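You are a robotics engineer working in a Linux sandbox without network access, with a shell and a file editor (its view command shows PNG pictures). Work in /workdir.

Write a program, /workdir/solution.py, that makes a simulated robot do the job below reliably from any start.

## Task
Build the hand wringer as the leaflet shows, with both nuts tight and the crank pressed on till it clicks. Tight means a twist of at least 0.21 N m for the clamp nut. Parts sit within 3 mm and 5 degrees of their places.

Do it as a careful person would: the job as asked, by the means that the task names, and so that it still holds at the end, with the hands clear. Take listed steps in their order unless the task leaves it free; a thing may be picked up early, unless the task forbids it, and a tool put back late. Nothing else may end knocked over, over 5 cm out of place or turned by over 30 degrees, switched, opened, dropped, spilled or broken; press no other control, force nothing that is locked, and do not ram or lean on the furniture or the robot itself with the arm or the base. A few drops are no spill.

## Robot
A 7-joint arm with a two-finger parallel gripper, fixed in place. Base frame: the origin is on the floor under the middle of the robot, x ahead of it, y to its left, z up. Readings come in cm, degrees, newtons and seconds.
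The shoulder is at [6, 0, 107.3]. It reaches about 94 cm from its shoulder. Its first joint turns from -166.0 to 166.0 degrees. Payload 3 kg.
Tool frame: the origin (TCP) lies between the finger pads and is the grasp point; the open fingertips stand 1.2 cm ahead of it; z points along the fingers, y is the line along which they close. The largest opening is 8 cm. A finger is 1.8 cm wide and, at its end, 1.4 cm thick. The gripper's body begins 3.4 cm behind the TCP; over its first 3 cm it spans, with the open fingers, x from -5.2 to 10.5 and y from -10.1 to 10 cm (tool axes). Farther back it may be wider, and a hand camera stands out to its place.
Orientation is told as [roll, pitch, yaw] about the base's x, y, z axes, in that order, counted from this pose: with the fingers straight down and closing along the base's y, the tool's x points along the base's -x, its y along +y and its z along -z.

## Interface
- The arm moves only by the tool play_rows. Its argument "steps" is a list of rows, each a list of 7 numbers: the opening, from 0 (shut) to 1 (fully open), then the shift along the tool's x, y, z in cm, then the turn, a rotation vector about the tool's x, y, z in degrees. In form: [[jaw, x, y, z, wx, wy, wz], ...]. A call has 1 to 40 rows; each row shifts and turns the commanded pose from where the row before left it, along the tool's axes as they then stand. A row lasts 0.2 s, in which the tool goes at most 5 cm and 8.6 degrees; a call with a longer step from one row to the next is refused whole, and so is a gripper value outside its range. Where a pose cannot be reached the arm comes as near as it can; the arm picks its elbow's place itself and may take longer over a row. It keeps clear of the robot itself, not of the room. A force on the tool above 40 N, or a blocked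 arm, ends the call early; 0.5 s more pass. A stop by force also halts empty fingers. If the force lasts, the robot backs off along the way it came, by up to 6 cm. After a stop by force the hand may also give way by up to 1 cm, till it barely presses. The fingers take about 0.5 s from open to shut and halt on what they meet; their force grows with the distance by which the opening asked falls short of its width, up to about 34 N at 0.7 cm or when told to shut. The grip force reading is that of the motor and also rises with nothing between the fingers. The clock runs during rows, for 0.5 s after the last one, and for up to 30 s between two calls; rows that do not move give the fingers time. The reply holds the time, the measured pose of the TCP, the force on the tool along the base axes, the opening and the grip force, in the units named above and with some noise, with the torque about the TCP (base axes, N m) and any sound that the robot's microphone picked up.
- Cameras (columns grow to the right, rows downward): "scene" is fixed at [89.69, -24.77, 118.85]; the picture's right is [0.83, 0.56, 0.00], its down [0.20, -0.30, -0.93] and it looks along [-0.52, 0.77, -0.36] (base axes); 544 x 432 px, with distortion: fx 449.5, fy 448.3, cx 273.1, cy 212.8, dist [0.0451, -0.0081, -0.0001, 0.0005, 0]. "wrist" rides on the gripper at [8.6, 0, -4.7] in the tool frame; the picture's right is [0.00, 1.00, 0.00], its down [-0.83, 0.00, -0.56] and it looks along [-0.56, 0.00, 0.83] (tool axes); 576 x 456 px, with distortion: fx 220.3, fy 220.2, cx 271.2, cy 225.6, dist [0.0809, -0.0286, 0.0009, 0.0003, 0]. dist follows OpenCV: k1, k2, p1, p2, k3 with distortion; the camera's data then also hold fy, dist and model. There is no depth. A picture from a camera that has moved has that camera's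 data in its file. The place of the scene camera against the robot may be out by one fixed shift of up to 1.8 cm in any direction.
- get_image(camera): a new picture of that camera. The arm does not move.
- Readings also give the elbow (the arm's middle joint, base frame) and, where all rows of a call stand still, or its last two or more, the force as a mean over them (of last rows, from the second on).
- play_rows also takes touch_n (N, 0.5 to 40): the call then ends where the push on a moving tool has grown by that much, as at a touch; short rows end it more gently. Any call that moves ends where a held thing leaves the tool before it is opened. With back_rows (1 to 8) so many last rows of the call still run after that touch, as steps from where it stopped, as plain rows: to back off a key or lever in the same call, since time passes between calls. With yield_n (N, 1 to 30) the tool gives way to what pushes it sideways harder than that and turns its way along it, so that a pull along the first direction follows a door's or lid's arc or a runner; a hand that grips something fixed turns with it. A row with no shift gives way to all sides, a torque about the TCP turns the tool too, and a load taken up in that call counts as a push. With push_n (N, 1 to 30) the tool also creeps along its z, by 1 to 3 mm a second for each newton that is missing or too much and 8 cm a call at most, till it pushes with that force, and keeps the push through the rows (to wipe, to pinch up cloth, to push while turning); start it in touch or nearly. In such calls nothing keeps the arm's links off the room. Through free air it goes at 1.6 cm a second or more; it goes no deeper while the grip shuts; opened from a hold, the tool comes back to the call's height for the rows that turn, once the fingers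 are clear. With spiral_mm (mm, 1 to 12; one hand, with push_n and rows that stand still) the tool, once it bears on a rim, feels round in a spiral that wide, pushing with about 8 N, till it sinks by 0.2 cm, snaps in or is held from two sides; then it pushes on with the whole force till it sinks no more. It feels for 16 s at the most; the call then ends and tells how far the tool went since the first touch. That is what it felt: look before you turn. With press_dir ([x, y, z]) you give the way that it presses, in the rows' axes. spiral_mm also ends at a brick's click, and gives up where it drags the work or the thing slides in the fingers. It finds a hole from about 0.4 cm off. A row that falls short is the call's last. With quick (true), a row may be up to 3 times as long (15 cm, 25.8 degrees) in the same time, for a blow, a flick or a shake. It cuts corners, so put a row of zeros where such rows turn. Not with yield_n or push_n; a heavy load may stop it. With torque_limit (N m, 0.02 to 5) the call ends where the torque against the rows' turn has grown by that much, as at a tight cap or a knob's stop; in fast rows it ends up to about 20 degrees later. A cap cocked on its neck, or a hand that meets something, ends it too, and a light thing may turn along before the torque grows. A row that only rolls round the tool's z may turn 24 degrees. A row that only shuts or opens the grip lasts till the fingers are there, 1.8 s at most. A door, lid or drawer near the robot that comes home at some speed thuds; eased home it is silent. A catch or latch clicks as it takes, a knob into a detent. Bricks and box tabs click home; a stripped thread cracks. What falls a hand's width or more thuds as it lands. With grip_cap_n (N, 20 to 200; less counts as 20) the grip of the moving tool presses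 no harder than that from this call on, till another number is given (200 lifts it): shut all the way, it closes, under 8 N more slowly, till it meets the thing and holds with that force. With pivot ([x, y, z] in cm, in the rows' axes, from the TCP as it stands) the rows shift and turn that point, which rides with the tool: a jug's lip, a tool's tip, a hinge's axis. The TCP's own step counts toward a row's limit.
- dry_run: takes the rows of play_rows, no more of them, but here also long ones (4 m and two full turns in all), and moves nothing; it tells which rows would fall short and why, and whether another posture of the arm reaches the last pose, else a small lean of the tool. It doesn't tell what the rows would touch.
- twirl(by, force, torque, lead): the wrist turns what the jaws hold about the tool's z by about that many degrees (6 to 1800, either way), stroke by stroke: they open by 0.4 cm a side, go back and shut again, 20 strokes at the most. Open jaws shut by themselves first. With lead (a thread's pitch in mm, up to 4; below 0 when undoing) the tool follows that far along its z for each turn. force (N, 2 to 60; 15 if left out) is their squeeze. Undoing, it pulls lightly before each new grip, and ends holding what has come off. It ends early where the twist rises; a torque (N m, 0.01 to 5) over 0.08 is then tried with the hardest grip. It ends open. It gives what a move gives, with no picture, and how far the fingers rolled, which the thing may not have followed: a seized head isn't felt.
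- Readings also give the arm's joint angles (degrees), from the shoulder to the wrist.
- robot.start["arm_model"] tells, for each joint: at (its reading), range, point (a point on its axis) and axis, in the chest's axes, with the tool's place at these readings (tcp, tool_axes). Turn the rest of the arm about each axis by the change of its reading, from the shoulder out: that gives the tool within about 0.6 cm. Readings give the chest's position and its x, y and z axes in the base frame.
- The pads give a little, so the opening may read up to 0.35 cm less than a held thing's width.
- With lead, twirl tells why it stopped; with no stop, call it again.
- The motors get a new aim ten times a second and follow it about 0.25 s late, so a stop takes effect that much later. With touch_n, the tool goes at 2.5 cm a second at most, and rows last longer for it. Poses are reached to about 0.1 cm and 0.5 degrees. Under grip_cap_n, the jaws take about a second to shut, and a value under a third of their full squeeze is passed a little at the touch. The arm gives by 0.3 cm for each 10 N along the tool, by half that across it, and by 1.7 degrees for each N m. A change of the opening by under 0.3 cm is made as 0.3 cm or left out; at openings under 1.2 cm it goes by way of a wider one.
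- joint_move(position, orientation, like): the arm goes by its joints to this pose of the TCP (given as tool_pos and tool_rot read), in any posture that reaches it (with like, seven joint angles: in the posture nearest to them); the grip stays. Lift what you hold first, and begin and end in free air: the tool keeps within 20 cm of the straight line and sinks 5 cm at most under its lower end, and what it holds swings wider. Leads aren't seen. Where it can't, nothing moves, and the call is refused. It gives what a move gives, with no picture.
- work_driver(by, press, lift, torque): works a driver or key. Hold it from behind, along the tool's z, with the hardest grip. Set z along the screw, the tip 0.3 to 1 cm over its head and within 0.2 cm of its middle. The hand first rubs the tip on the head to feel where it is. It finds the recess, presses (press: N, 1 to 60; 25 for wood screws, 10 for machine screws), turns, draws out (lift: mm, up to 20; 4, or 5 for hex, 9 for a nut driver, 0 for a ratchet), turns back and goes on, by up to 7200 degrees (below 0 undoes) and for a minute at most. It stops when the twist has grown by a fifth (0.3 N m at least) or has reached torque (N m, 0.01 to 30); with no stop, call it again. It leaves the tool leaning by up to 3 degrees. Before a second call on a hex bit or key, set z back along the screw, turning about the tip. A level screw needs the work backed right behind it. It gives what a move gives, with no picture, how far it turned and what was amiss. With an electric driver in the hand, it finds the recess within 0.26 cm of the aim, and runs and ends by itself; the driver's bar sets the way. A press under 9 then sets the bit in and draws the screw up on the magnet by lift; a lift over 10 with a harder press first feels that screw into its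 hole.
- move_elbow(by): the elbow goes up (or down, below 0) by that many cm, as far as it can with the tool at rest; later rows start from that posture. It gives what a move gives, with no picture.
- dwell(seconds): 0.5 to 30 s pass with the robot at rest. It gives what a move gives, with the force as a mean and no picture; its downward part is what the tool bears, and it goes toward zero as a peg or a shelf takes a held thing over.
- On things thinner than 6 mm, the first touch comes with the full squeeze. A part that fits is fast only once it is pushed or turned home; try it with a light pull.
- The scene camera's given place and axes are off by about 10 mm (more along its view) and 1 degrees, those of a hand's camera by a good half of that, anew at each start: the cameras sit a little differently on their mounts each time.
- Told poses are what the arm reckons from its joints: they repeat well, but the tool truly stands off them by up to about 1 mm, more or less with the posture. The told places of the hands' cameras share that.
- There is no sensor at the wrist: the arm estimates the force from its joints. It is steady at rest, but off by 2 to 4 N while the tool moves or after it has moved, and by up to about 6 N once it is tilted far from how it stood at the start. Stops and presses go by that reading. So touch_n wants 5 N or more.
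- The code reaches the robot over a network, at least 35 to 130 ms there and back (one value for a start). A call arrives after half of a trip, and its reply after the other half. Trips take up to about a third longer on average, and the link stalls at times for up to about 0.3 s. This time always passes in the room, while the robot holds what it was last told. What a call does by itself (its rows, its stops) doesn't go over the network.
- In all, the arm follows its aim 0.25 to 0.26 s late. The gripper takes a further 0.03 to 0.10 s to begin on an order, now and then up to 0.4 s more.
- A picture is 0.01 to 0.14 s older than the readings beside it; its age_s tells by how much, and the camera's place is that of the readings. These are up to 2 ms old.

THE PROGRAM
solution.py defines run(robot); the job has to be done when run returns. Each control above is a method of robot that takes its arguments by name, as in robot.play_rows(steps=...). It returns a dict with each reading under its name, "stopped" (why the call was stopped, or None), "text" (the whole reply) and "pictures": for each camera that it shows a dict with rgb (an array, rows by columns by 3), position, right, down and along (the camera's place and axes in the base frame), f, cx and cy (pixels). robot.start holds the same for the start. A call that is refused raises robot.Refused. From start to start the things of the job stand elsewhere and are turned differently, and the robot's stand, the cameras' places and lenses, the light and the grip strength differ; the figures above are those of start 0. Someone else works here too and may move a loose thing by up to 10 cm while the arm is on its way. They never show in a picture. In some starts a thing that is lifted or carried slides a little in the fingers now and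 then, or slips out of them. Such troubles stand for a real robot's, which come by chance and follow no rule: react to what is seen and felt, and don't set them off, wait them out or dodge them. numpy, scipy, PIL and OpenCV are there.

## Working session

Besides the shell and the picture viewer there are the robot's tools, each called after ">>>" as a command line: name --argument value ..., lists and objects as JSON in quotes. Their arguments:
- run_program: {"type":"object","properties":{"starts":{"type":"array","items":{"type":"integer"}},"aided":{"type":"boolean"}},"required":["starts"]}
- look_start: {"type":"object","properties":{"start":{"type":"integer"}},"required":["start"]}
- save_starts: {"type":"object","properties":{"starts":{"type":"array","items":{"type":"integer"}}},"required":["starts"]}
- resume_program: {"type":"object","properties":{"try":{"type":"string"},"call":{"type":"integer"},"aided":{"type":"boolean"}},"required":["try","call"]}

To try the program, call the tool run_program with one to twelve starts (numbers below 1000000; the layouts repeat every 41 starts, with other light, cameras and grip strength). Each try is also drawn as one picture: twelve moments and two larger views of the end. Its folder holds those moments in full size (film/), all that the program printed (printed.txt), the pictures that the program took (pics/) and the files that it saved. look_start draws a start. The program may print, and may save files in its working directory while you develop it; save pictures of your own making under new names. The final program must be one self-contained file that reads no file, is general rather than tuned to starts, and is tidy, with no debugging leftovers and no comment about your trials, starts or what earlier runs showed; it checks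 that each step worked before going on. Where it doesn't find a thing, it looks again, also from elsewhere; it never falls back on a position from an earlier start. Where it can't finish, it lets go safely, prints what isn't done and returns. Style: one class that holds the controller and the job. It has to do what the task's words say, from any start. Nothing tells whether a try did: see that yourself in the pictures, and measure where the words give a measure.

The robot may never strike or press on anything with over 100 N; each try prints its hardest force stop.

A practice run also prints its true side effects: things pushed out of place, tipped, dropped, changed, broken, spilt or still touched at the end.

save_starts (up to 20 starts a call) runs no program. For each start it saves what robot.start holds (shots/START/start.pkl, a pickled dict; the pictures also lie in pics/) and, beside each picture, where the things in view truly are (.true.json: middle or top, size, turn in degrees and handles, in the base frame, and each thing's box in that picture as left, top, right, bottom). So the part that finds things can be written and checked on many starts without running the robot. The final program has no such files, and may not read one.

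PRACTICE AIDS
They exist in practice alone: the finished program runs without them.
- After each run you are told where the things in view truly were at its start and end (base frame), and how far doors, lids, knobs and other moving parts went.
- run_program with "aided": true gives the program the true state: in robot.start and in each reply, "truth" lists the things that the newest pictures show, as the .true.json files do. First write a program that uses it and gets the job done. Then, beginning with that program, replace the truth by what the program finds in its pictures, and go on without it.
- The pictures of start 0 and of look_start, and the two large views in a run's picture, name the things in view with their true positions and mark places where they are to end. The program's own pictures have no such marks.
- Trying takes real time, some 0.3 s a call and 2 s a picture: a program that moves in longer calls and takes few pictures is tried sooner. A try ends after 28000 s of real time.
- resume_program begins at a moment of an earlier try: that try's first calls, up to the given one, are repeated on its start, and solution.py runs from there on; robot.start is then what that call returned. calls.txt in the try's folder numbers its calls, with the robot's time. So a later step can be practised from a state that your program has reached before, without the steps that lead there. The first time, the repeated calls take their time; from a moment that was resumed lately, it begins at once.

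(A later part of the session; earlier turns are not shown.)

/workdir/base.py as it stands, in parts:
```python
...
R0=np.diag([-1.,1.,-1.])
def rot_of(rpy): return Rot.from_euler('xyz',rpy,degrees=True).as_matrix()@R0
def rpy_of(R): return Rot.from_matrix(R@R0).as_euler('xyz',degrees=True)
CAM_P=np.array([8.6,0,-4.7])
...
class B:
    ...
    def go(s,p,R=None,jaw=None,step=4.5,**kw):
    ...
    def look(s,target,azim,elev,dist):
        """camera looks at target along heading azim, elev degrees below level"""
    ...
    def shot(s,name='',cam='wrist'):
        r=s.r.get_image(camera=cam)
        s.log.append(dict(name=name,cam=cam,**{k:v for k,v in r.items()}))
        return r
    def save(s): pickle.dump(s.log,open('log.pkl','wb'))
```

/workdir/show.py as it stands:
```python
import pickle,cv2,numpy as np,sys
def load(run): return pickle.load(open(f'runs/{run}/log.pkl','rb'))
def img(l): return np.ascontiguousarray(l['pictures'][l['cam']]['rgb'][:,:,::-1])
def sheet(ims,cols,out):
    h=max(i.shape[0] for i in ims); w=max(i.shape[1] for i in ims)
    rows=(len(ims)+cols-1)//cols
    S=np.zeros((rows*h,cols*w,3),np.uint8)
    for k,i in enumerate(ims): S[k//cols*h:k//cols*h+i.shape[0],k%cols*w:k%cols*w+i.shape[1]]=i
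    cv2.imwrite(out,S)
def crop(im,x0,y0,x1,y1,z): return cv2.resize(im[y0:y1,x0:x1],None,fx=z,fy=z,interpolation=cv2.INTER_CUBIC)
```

View /workdir/pics/a.png

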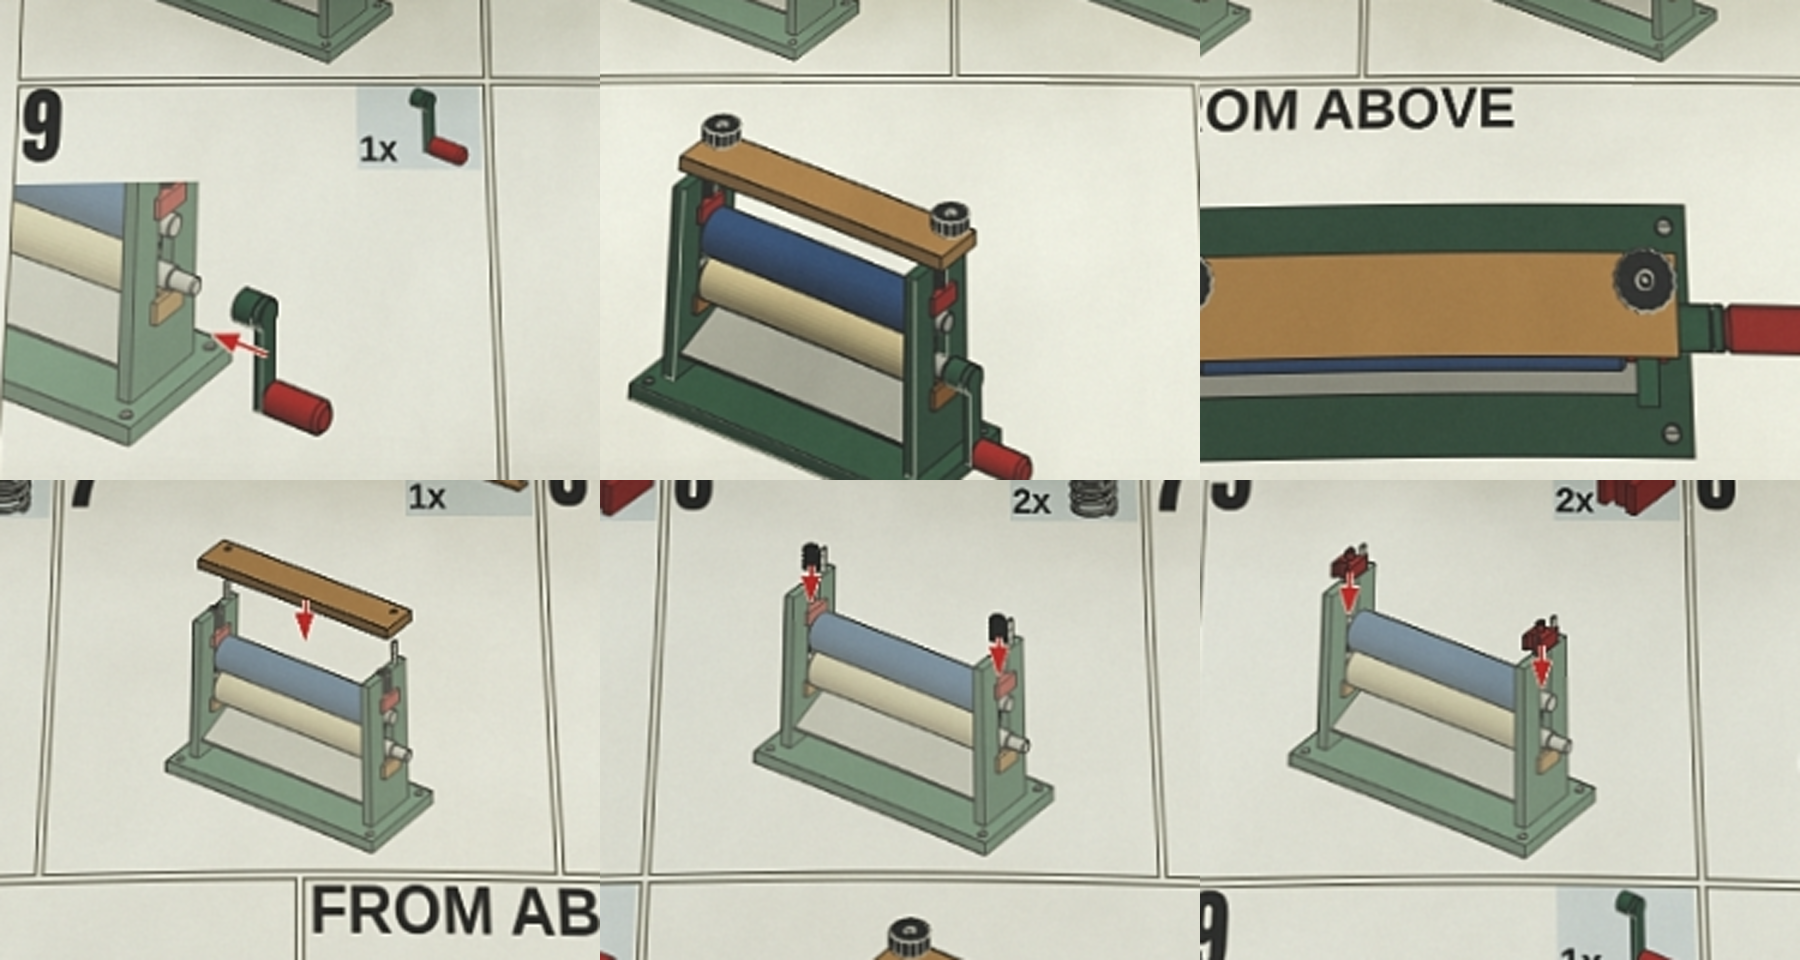

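View /workdir/pics/b.png

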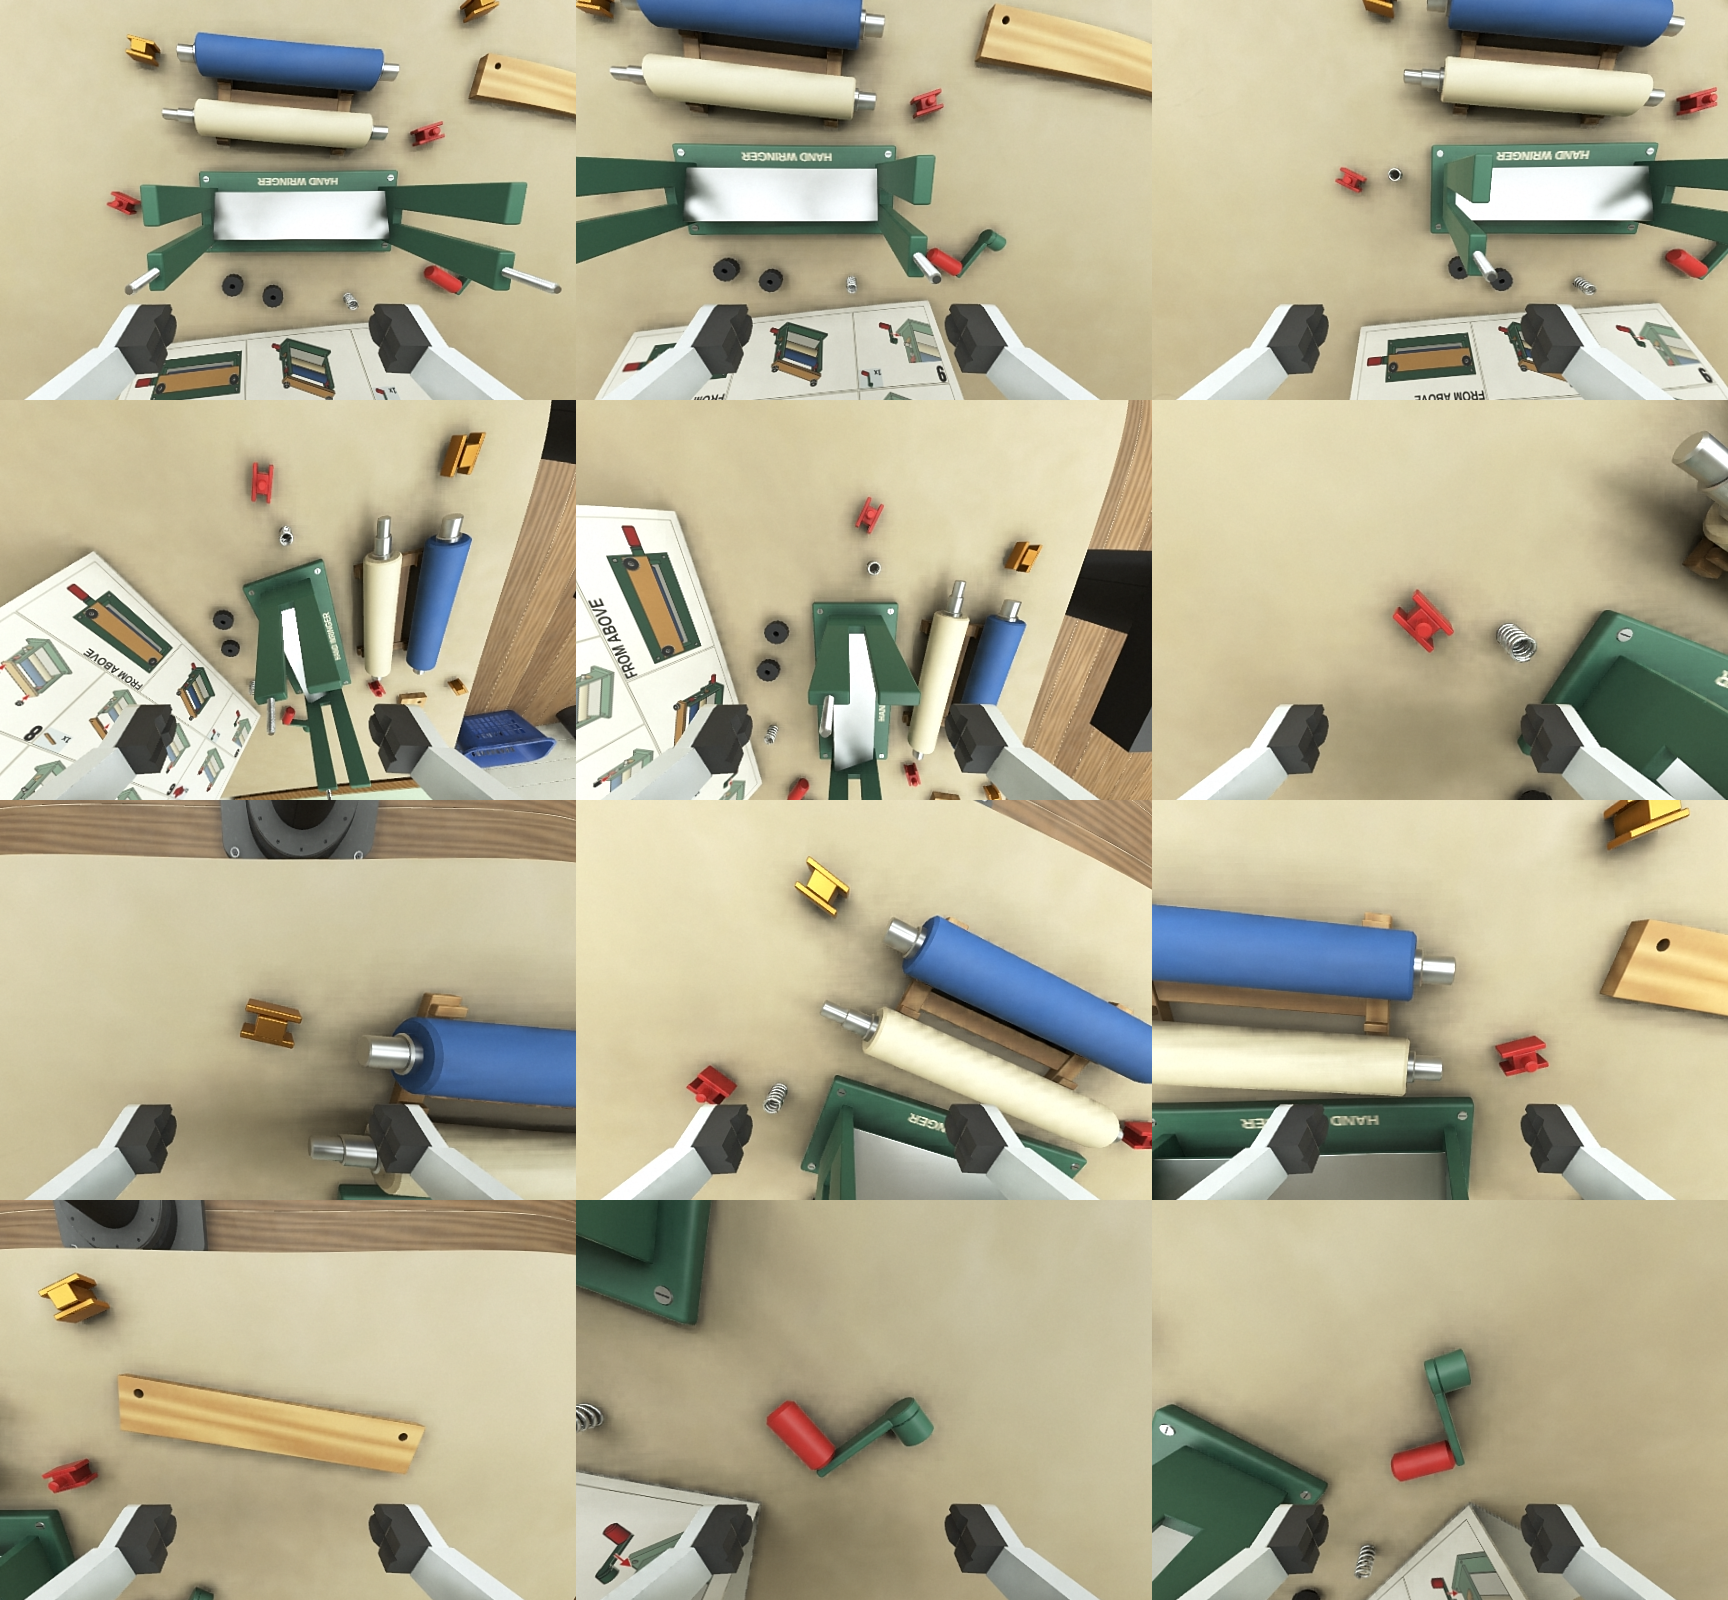

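```bash
cd /workdir; python3 -c "
from show import *
L={l['name']:l for l in load('006_start3')}
sheet([crop(img(L['pb']),230,180,400,290,5),crop(img(L['bb']),230,175,400,285,5),crop(img(L['bb']),290,200,460,380,3),crop(img(L['rollR']),210,45,380,255,2.6)],2,'pics/a.png')
"
```

```text
(no output)
```

View /workdir/pics/a.png

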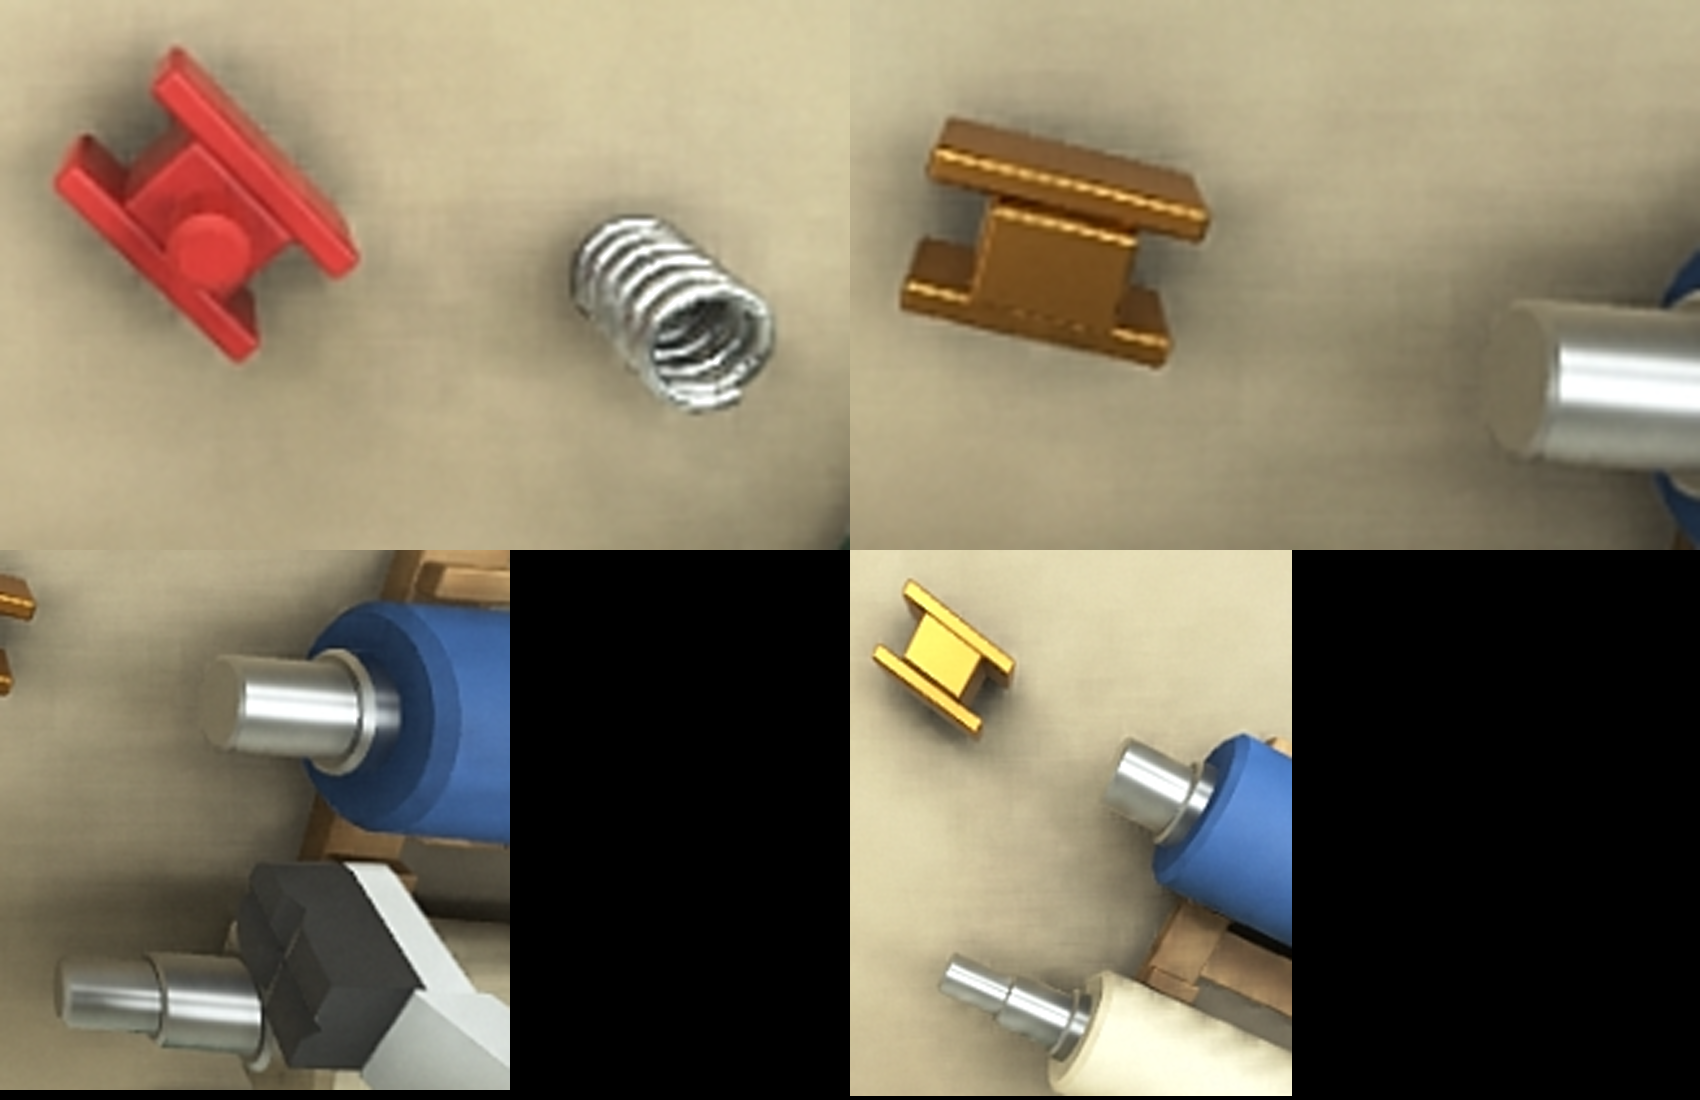

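View /workdir/runs/006_start3/film.png

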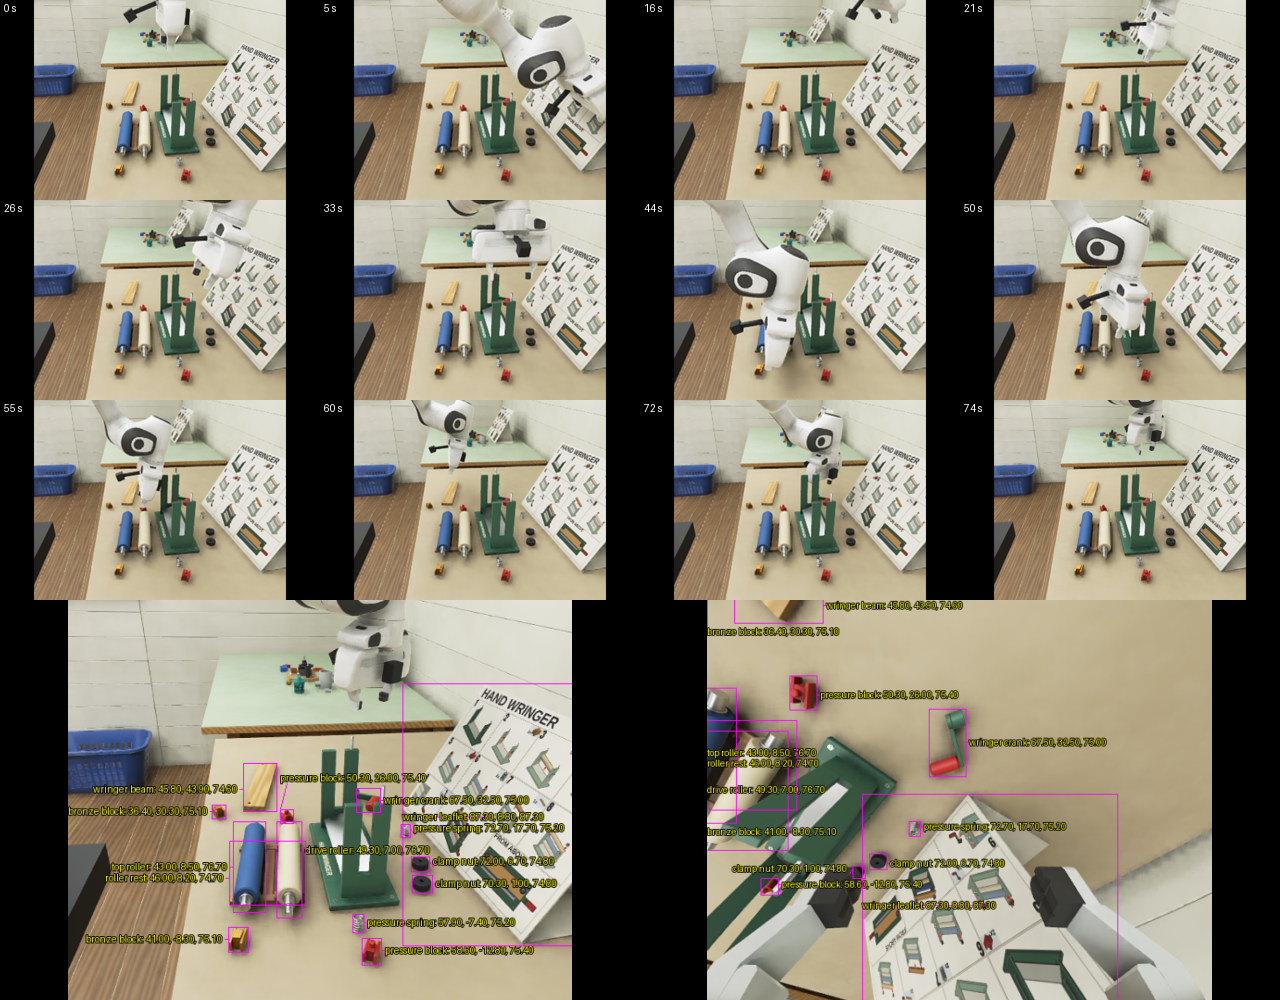

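```bash
cd /workdir
cat > ex1.py <<'E'
def run(robot):
    b=B(robot)
    def view(name,t,az,el,d,safe=101):
        p,R=b.look(t,az,el,d)
        if b.p[2]<safe-1: b.go([b.p[0],b.p[1],safe])
        b.go([p[0],p[1],max(p[2],safe)],R)
        if p[2]<safe: b.go(p,R,step=1.5)
        b.shot(name)
    C=[61.5,7,82]
    for az,el,d in [(0,56,33),(0,80,30),(60,56,32),(-60,56,32),(110,65,31),(-100,65,31),(30,45,36),(-30,45,36)]:
        view('F%d_%d'%(az,el),C,az,el,d)
    for nm,t in [('R',[62,-4,91]),('L',[60,17,91])]:
        for az,el,d in [(5,56,14),(95,56,14),(-85,56,14),(50,75,15),(-40,75,15)]:
            view('%s%d_%d'%(nm,az,el),t,az,el,d)
    view('sideR',[62,-4,84],95,25,20)
    b.go(b.p+[0,0,20])
    view('crankA',[68,33.5,75],-122,28,15)
    view('crankB',[68,33.5,75],-122,80,14)
    b.go(b.p+[0,0,20])
    b.go([45,-20,100],R0)
    for jaw in (1,0.5,0.25,0):
        b.jaw=jaw; b.last=robot.play_rows(steps=[[jaw,0,0,0,0,0,0]]*5); print(b.last['width'],b.last['grip_force']); b.shot('jaw%g'%jaw)
    b.jaw=1
    for yaw in (0,90,-90):
        b.go([48,-18,95],rot_of([0,0,yaw])); b.shot('hand%d'%yaw,'scene')
    b.save()
E
cat base.py ex1.py > solution.py; python3 - <<'E'
exec(open('/workdir/base.py').read())
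b=B.__new__(B)
for a in [([62,-4,84],95,25,20),([68,33.5,75],-122,28,15),([68,33.5,75],-122,80,14),([62,-4,91],5,56,14),([62,-4,91],50,75,15),([61.5,7,82],0,80,30)]:
    p,R=b.look(*a); print(p.round(1),rpy_of(R).round(0),(p+R@CAM_P).round(1))
E
```

```text
[ 62.7 -12.3  92.8] [  0. -31.  95.] [ 63.6 -22.1  92.5]
[69.8 36.4 81.9] [   0.  -28. -122.] [75.  44.7 82. ]
[66.2 30.5 81. ] [   0.   24. -122.] [69.3 35.6 88.8]
[62.8 -3.9 97.9] [-0.  0.  5.] [ 54.2  -4.7 102.6]
[63.7 -1.9 98.2] [-0. 19. 50.] [ 59.5  -7.  105.5]
[ 62.2   7.  103.7] [ 0. 24.  0.] [ 56.3   7.  111.5]
```

>>> run_program --starts '[3]' --aided true

```text
start 3: the program ran to its end; ended at 106 s after 75 calls; force stops 0; side effects: none; picture: runs/007_start3/film.png
truly, at the start (base frame, cm): drive roller middle [49.3, 7.0, 76.7], turned 175.0 degrees; top roller middle [43.0, 8.5, 76.7], turned 175.0 degrees; bronze block middle [36.4, 30.3, 75.1], turned -159.0 degrees; pressure block middle [50.3, 26.0, 75.4], turned 16.0 degrees; pressure spring middle [72.7, 17.7, 75.2], turned -72.0 degrees; bronze block middle [41.0, -8.3, 75.1], turned -14.0 degrees; pressure block middle [58.6, -12.8, 75.4], turned 154.0 degrees; pressure spring middle [57.9, -7.4, 75.2], turned 55.0 degrees; wringer beam middle [45.8, 43.9, 74.6], turned 80.0 degrees; clamp nut middle [72.0, 6.7, 74.8], turned 95.0 degrees; clamp nut middle [70.3, 1.0, 74.8], turned 142.0 degrees; wringer crank middle [67.5, 32.5, 75.0], turned -32.0 degrees; roller rest middle [46.0, 8.2, 74.7], turned -95.0 degrees; wringer leaflet middle [87.3, 8.8, 87.3], turned -84.0 degrees
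truly, at the end (base frame, cm): drive roller middle [49.3, 7.0, 76.7], turned 175.0 degrees; top roller middle [43.0, 8.5, 76.7], turned 175.0 degrees; bronze block middle [36.4, 30.3, 75.1], turned -159.0 degrees; pressure spring middle [72.7, 17.7, 75.2], turned -72.0 degrees; bronze block middle [41.0, -8.3, 75.1], turned -14.0 degrees; pressure block middle [58.6, -12.8, 75.4], turned 154.0 degrees; pressure spring middle [57.9, -7.4, 75.2], turned 55.0 degrees; clamp nut middle [72.0, 6.7, 74.8], turned 95.0 degrees; clamp nut middle [70.3, 1.0, 74.8], turned 142.0 degrees; roller rest middle [46.0, 8.2, 74.7], turned -95.0 degrees
 98.8, 112.5, 113.3, -89.3, 114.1, -208.5] t 57.0
go [61.73 19.07 98.23] err [-1.92 -2.62  2.39] [-23.13  -8.66 136.47] F [-2.2, -0.9, 0.8] w 8.0 q [-48.9, 98.9, 112.5, 113.5, -89.3, 114.1, -208.9] t 57.9
go [ 62.07  15.27 101.  ] err [-2.31  1.28 -0.36] [ -7.99 -17.9   47.64] F [-1.8, -0.1, 0.3] w 8.0 q [-48.8, 98.8, 112.5, 113.6, -89.2, 114.1, -208.7] t 58.8
go [62.07 15.27 98.23] err [-2.42  1.28  2.4 ] [ -7.99 -17.9   47.64] F [-0.8, -1.1, -0.3] w 8.0 q [-48.9, 98.8, 112.5, 113.7, -89.1, 114.1, -208.6] t 59.7
go [ 62.73 -12.3  101.  ] err [ 0.06  0.04 -0.12] [-0.15 -0.27 -0.09] F [-0.1, 0.0, -0.5] w 8.0 q [-85.9, 76.6, 94.1, 103.9, -45.6, 83.7, -78.0] t 65.0
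go [ 62.73 -12.3   92.82] err [-0.05  0.02 -0.05] [0.   0.13 0.17] F [-1.9, -1.6, -0.5] w 8.0 q [-86.1, 80.2, 87.1, 107.1, -51.2, 77.4, -79.4] t 66.9
go [ 62.68 -12.28 112.77] err [ 0.   -0.1   0.16] [0.05 0.1  0.09] F [-1.3, -1.2, -1.5] w 8.0 q [-83.5, 70.0, 102.8, 94.7, -38.6, 93.6, -75.6] t 68.6
go [ 69.83  36.42 101.  ] err [ -1.71 -10.4    2.58] [15.04 -0.08 26.86] F [-1.3, -1.0, 0.1] w 8.0 q [9.1, 70.9, 73.5, 23.4, -63.7, 129.0, -173.8] t 72.5
go [69.83 36.42 81.9 ] err [-1.11 -5.37 10.72] [ 7.43  0.28 13.19] F [-0.8, -0.5, 0.0] w 8.0 q [17.3, 76.1, 53.7, 23.3, -54.6, 117.0, -187.9] t 75.4
go [ 68.72  31.05 101.  ] err [-0.23 -0.18 -5.32] [-0.1  0.2 -0. ] F [-1.6, -1.1, -0.8] w 8.0 q [16.6, 72.8, 52.5, 24.9, -52.5, 118.5, -187.7] t 77.2
go [ 66.15  30.54 101.  ] err [ 0.02 -0.01 -0.02] [-0.18  0.23 -0.27] F [-1.5, -0.2, -1.1] w 8.0 q [-42.2, 56.8, 81.1, 108.1, -60.4, 48.5, -179.4] t 79.5
go [66.15 30.54 80.98] err [-0.04  0.11  0.37] [ 0.08  0.03 -0.18] F [-1.9, 0.3, -1.3] w 8.0 q [-31.9, 68.3, 60.7, 105.3, -77.1, 33.5, -172.9] t 82.9
go [ 66.11  30.65 101.35] err [-0.02 -0.18 -0.39] [ 0.28 -0.2   0.27] F [-2.2, -0.9, -0.6] w 8.0 q [-42.2, 57.0, 81.2, 107.9, -59.9, 49.2, -179.5] t 84.8
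go [ 45 -20 100] err [15.7  37.82  0.77] [-19.31  10.55  90.05] F [-2.3, 1.1, -1.0] w 8.0 q [-59.3, 98.7, 106.8, 120.0, -84.7, 89.6, -208.7] t 86.9
8.0 0.0
4.0 0.1
2.0 0.1
0.0 31.3
go [ 48 -18  95] err [12.55 35.75  5.76] [-19.17  10.54  90.14] F [-2.5, -1.7, -0.3] w 8.0 q [-59.6, 98.6, 106.7, 120.3, -84.6, 89.6, -208.6] t 95.9
go [ 48 -18  95] err [ 0.14 -0.08  0.18] [ 0.   0.3 -0.2] F [-1.3, -0.1, 0.5] w 8.0 q [-113.2, 70.6, 98.5, 137.4, -70.9, 81.5, -65.9] t 101.2
go [ 48 -18  95] err [0.01 0.28 0.01] [-0.13  0.07 32.3 ] F [-1.4, -2.4, -0.5] w 8.0 q [-107.6, 98.9, 104.2, 136.9, -85.8, 105.9, -208.9] t 106.1
```

```bash
cd /workdir; grep -n "err" runs/007_start3/printed.txt | cut -c1-190 | sed -n '1,30p'; python3 -c "
from show import *
L=load('007_start3')
print([(i,l['name']) for i,l in enumerate(L)])
sheet([cv2.resize(img(l)[:400],None,fx=0.75,fy=0.75,interpolation=cv2.INTER_AREA) for l in L[:20]],4,'pics/b.png')
"
```

```text
1:go [ 51.63   7.   104.63] err [-0.06  0.    0.02] [ 0.1  -0.27  0.1 ] F [0.1, -1.8, 0.0] w 8.0 q [4.7, -13.2, 3.9, 137.2, 0.9, 55.9, 8.1] t 1.0
2:go [ 62.21   7.   103.73] err [ 0.02 -0.03 -0.04] [ 0.02  0.33 -0.27] F [0.3, -0.7, 0.9] w 8.0 q [3.7, 20.4, 2.8, 93.4, 1.7, 90.7, 6.0] t 2.6
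3:go [ 56.85  -1.06 103.8 ] err [-0.02  0.05 -0.03] [ 0.1   0.13 -0.  ] F [-1.6, 1.0, -1.3] w 8.0 q [-2.6, -4.5, 1.5, 129.0, -0.2, 55.5, -61.0] t 5.2
4:go [ 56.85  15.06 103.8 ] err [0.07 0.04 0.02] [-0.2  -0.18  0.3 ] F [-1.0, -0.1, 0.2] w 8.0 q [2.9, -0.9, 13.6, 124.8, 0.3, 55.9, 76.5] t 9.2
5:go [ 63.33   1.96 104.08] err [ 0.08 -0.02 -0.01] [ 0.05 -0.27 -0.3 ] F [-2.5, -1.6, -0.6] w 8.0 q [-6.1, 5.1, 10.5, 117.6, -11.6, 55.4, -99.6] t 14.4
6:go [ 62.43  12.28 104.08] err [-0.02 -0.01 -0.03] [-0.28  0.13 -0.1 ] F [0.2, -1.2, -0.2] w 8.0 q [-63.7, 71.5, 100.7, 112.8, -64.6, 84.0, -208.9] t 20.3
7:go [ 47.53  -1.06 104.45] err [14.06 12.82 -0.41] [  1.91   9.86 124.73] F [-0.4, -0.7, -2.2] w 8.0 q [-55.9, 98.8, 115.2, 113.1, -85.0, 108.6, -208.7] t 21.6
8:go [ 47.53  15.06 104.45] err [13.93 -3.3  -0.27] [ 0.39 16.54 64.72] F [-1.6, -0.1, -1.0] w 8.0 q [-55.9, 98.7, 115.3, 113.2, -84.8, 108.7, -208.6] t 22.6
9:go [ 62.75  -3.93 101.  ] err [-1.34 15.7   3.16] [-8.24  5.1  99.16] F [-2.2, -0.9, -1.6] w 8.0 q [-56.0, 98.7, 115.3, 113.4, -84.8, 108.7, -208.5] t 23.5
10:go [62.75 -3.93 97.88] err [-1.48 15.73  6.27] [-8.2   5.13 98.67] F [-1.5, -0.9, -1.4] w 8.0 q [-56.1, 98.7, 115.3, 113.5, -84.7, 108.7, -208.9] t 24.3
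11:go [ 61.93  -3.25 101.  ] err [-0.02  0.02  0.07] [-0.1   0.12  0.4 ] F [-1.3, -1.7, 0.5] w 8.0 q [-78.1, 66.1, 97.1, 115.2, -65.6, 86.2, -56.9] t 29.5
12:go [61.93 -3.25 97.88] err [-0.   -0.01  0.01] [-0.1   0.13 -0.4 ] F [-1.0, -0.8, -1.3] w 8.0 q [-77.8, 67.9, 94.2, 116.7, -68.6, 84.1, -56.8] t 30.7
13:go [ 61.93  -3.26 101.  ] err [-0.04  0.03 -0.02] [ 0.1 -0.   0. ] F [-0.3, -1.6, -0.2] w 8.0 q [-78.1, 66.1, 97.0, 115.3, -65.7, 86.1, -57.6] t 31.7
14:go [ 62.07  -4.75 101.  ] err [-0.05  0.28  0.02] [-0.16 -0.1  24.6 ] F [-0.2, -1.5, -1.3] w 8.0 q [-70.5, 98.6, 112.9, 113.6, -89.0, 114.2, -208.8] t 36.6
15:go [62.07 -4.75 97.88] err [-0.09  0.25  3.03] [-0.11 -0.29 24.7 ] F [-0.3, -1.7, -1.4] w 8.0 q [-70.5, 98.5, 112.7, 113.6, -89.1, 114.2, -208.7] t 37.4
16:go [ 63.73  -1.93 101.  ] err [-1.75 -2.56 -0.09] [-26.66  -4.91 157.69] F [-0.3, -1.6, -1.4] w 8.0 q [-70.5, 98.5, 112.7, 113.6, -89.1, 114.2, -208.7] t 38.4
17:go [63.73 -1.93 98.23] err [-1.75 -2.56  2.69] [-26.66  -4.91 157.69] F [-0.3, -1.6, -1.3] w 8.0 q [-70.5, 98.5, 112.7, 113.6, -89.1, 114.2, -208.7] t 39.2
18:go [ 64.07  -5.73 101.  ] err [-2.18  1.35 -0.1 ] [-11.68 -16.89  69.02] F [-0.1, -1.1, -0.1] w 8.0 q [-70.5, 98.5, 112.7, 113.8, -89.0, 114.1, -208.5] t 40.1
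19:go [64.07 -5.73 98.23] err [-2.14  1.44  2.69] [-11.87 -16.34  68.45] F [-1.5, -1.6, -1.4] w 8.0 q [-70.6, 98.8, 112.8, 113.8, -88.8, 113.9, -209.1] t 41.0
20:go [ 60.75  17.07 101.  ] err [  1.18 -21.35  -0.09] [ -0.57   0.15 114.2 ] F [-1.6, -1.6, -1.4] w 8.0 q [-70.6, 98.8, 112.8, 113.8, -88.8, 113.9, -209.0] t 41.9
21:go [60.75 17.07 97.88] err [  1.18 -21.35   3.04] [ -0.57   0.15 114.2 ] F [-1.5, -1.5, -1.3] w 8.0 q [-70.6, 98.8, 112.8, 113.8, -88.8, 113.9, -209.0] t 42.8
22:go [ 59.93  17.75 101.  ] err [0.03 0.02 0.02] [-0.3  -0.08  0.4 ] F [-1.9, -1.0, -0.9] w 8.0 q [-54.7, 69.1, 97.7, 113.1, -67.7, 88.8, -35.0] t 47.5
23:go [59.93 17.75 97.88] err [ 0.01  0.04 -0.03] [ 0.3   0.02 -0.3 ] F [-0.3, -1.6, -0.7] w 8.0 q [-54.9, 70.0, 94.6, 115.2, -70.3, 85.5, -35.0] t 48.8
24:go [ 59.94  17.79 101.  ] err [-0.02 -0.01 -0.04] [0. 0. 0.] F [-1.3, -0.4, 0.1] w 8.0 q [-55.0, 69.2, 97.8, 113.6, -68.2, 88.5, -35.5] t 49.7
25:go [ 60.07  16.25 101.  ] err [-0.08  0.09 -0.05] [0.09 0.03 3.5 ] F [-0.5, 0.0, -0.5] w 8.0 q [-48.6, 98.8, 112.9, 113.0, -89.2, 114.4, -208.7] t 55.1
26:go [60.07 16.25 97.88] err [-0.13  0.17  2.75] [ 0.09 -0.07  3.6 ] F [-1.1, 0.3, 0.0] w 8.0 q [-48.8, 98.9, 112.5, 113.3, -89.3, 114.1, -208.5] t 56.1
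27:go [ 61.73  19.07 101.  ] err [-1.78 -2.65 -0.35] [-23.21  -8.58 136.96] F [-1.2, -0.2, 0.0] w 8.0 q [-48.8, 98.8, 112.5, 113.3, -89.3, 114.1, -208.5] t 57.0
28:go [61.73 19.07 98.23] err [-1.92 -2.62  2.39] [-23.13  -8.66 136.47] F [-2.2, -0.9, 0.8] w 8.0 q [-48.9, 98.9, 112.5, 113.5, -89.3, 114.1, -208.9] t 57.9
29:go [ 62.07  15.27 101.  ] err [-2.31  1.28 -0.36] [ -7.99 -17.9   47.64] F [-1.8, -0.1, 0.3] w 8.0 q [-48.8, 98.8, 112.5, 113.6, -89.2, 114.1, -208.7] t 58.8
30:go [62.07 15.27 98.23] err [-2.42  1.28  2.4 ] [ -7.99 -17.9   47.64] F [-0.8, -1.1, -0.3] w 8.0 q [-48.9, 98.8, 112.5, 113.7, -89.1, 114.1, -208.6] t 59.7
[(0, 'F0_56'), (1, 'F0_80'), (2, 'F60_56'), (3, 'F-60_56'), (4, 'F110_65'), (5, 'F-100_65'), (6, 'F30_45'), (7, 'F-30_45'), (8, 'R5_56'), (9, 'R95_56'), (10, 'R-85_56'), (11, 'R50_75'), (12, 'R-40_75'), (13, 'L5_56'), (14, 'L95_56'), (15, 'L-85_56'), (16, 'L50_75'), (17, 'L-40_75'), (18, 'sideR'), (19, 'crankA'), (20, 'crankB'), (21, 'jaw1'), (22, 'jaw0.5'), (23, 'jaw0.25'), (24, 'jaw0'), (25, 'hand0'), (26, 'hand90'), (27, 'hand-90')]
```

View /workdir/pics/b.png

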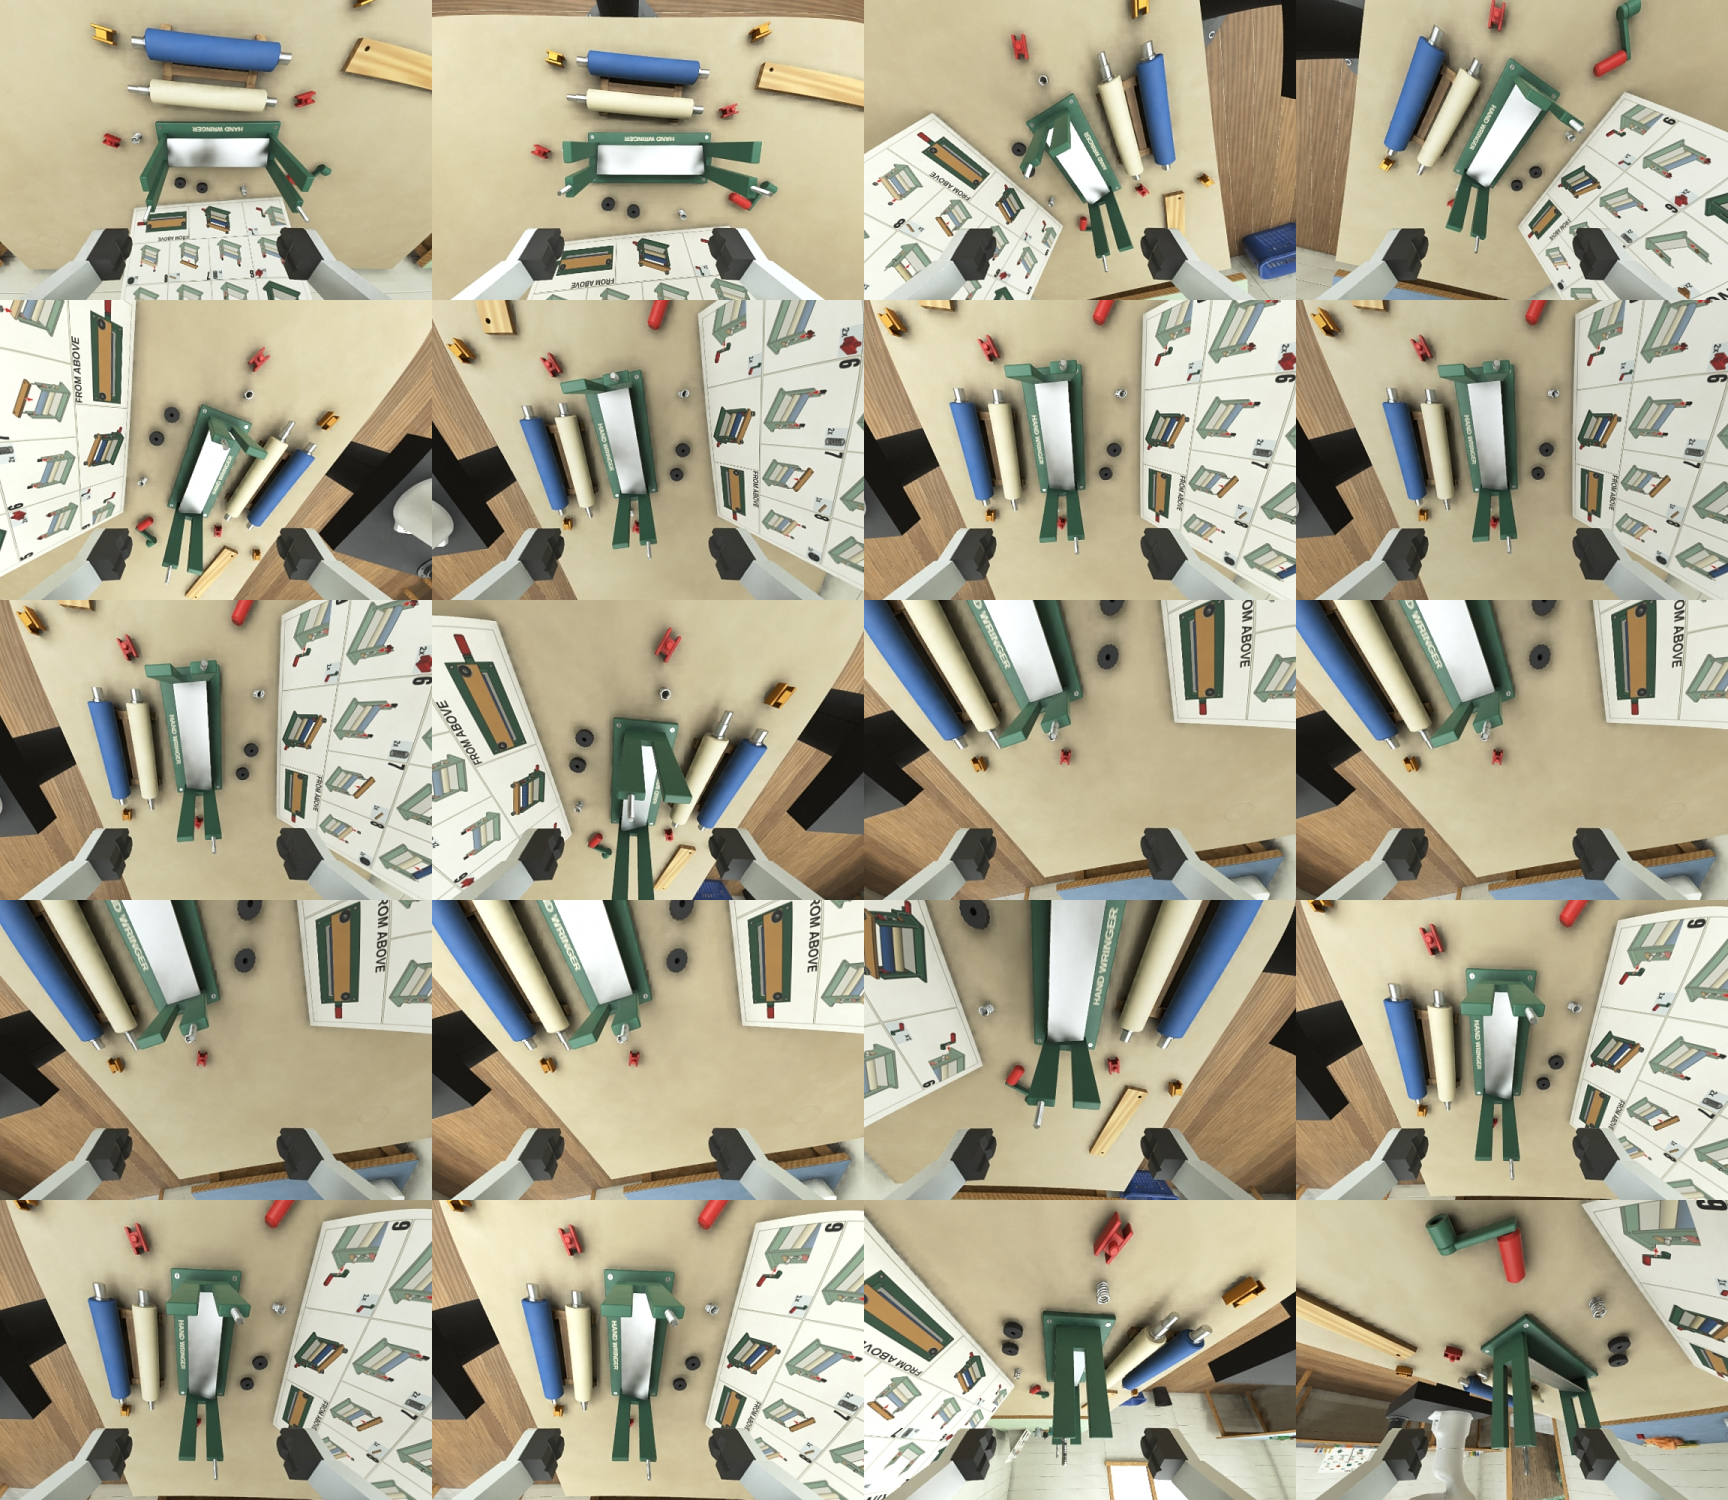

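```bash
cd /workdir; python3 -c "
from show import *
L=load('007_start3')
def g(i,ga=0.6): return (255*(img(L[i])/255.)**ga).astype(np.uint8)
sheet([crop(g(21),90,285,230,400,4),crop(g(23),200,285,340,400,4),crop(g(24),200,285,340,400,4),crop(img(L[19]),160,5,320,120,3.5),crop(img(L[18]),230,130,370,360,2),crop(img(L[26]),60,60,340,290,2)],3,'pics/a.png')
"
```

```text
(no output)
```

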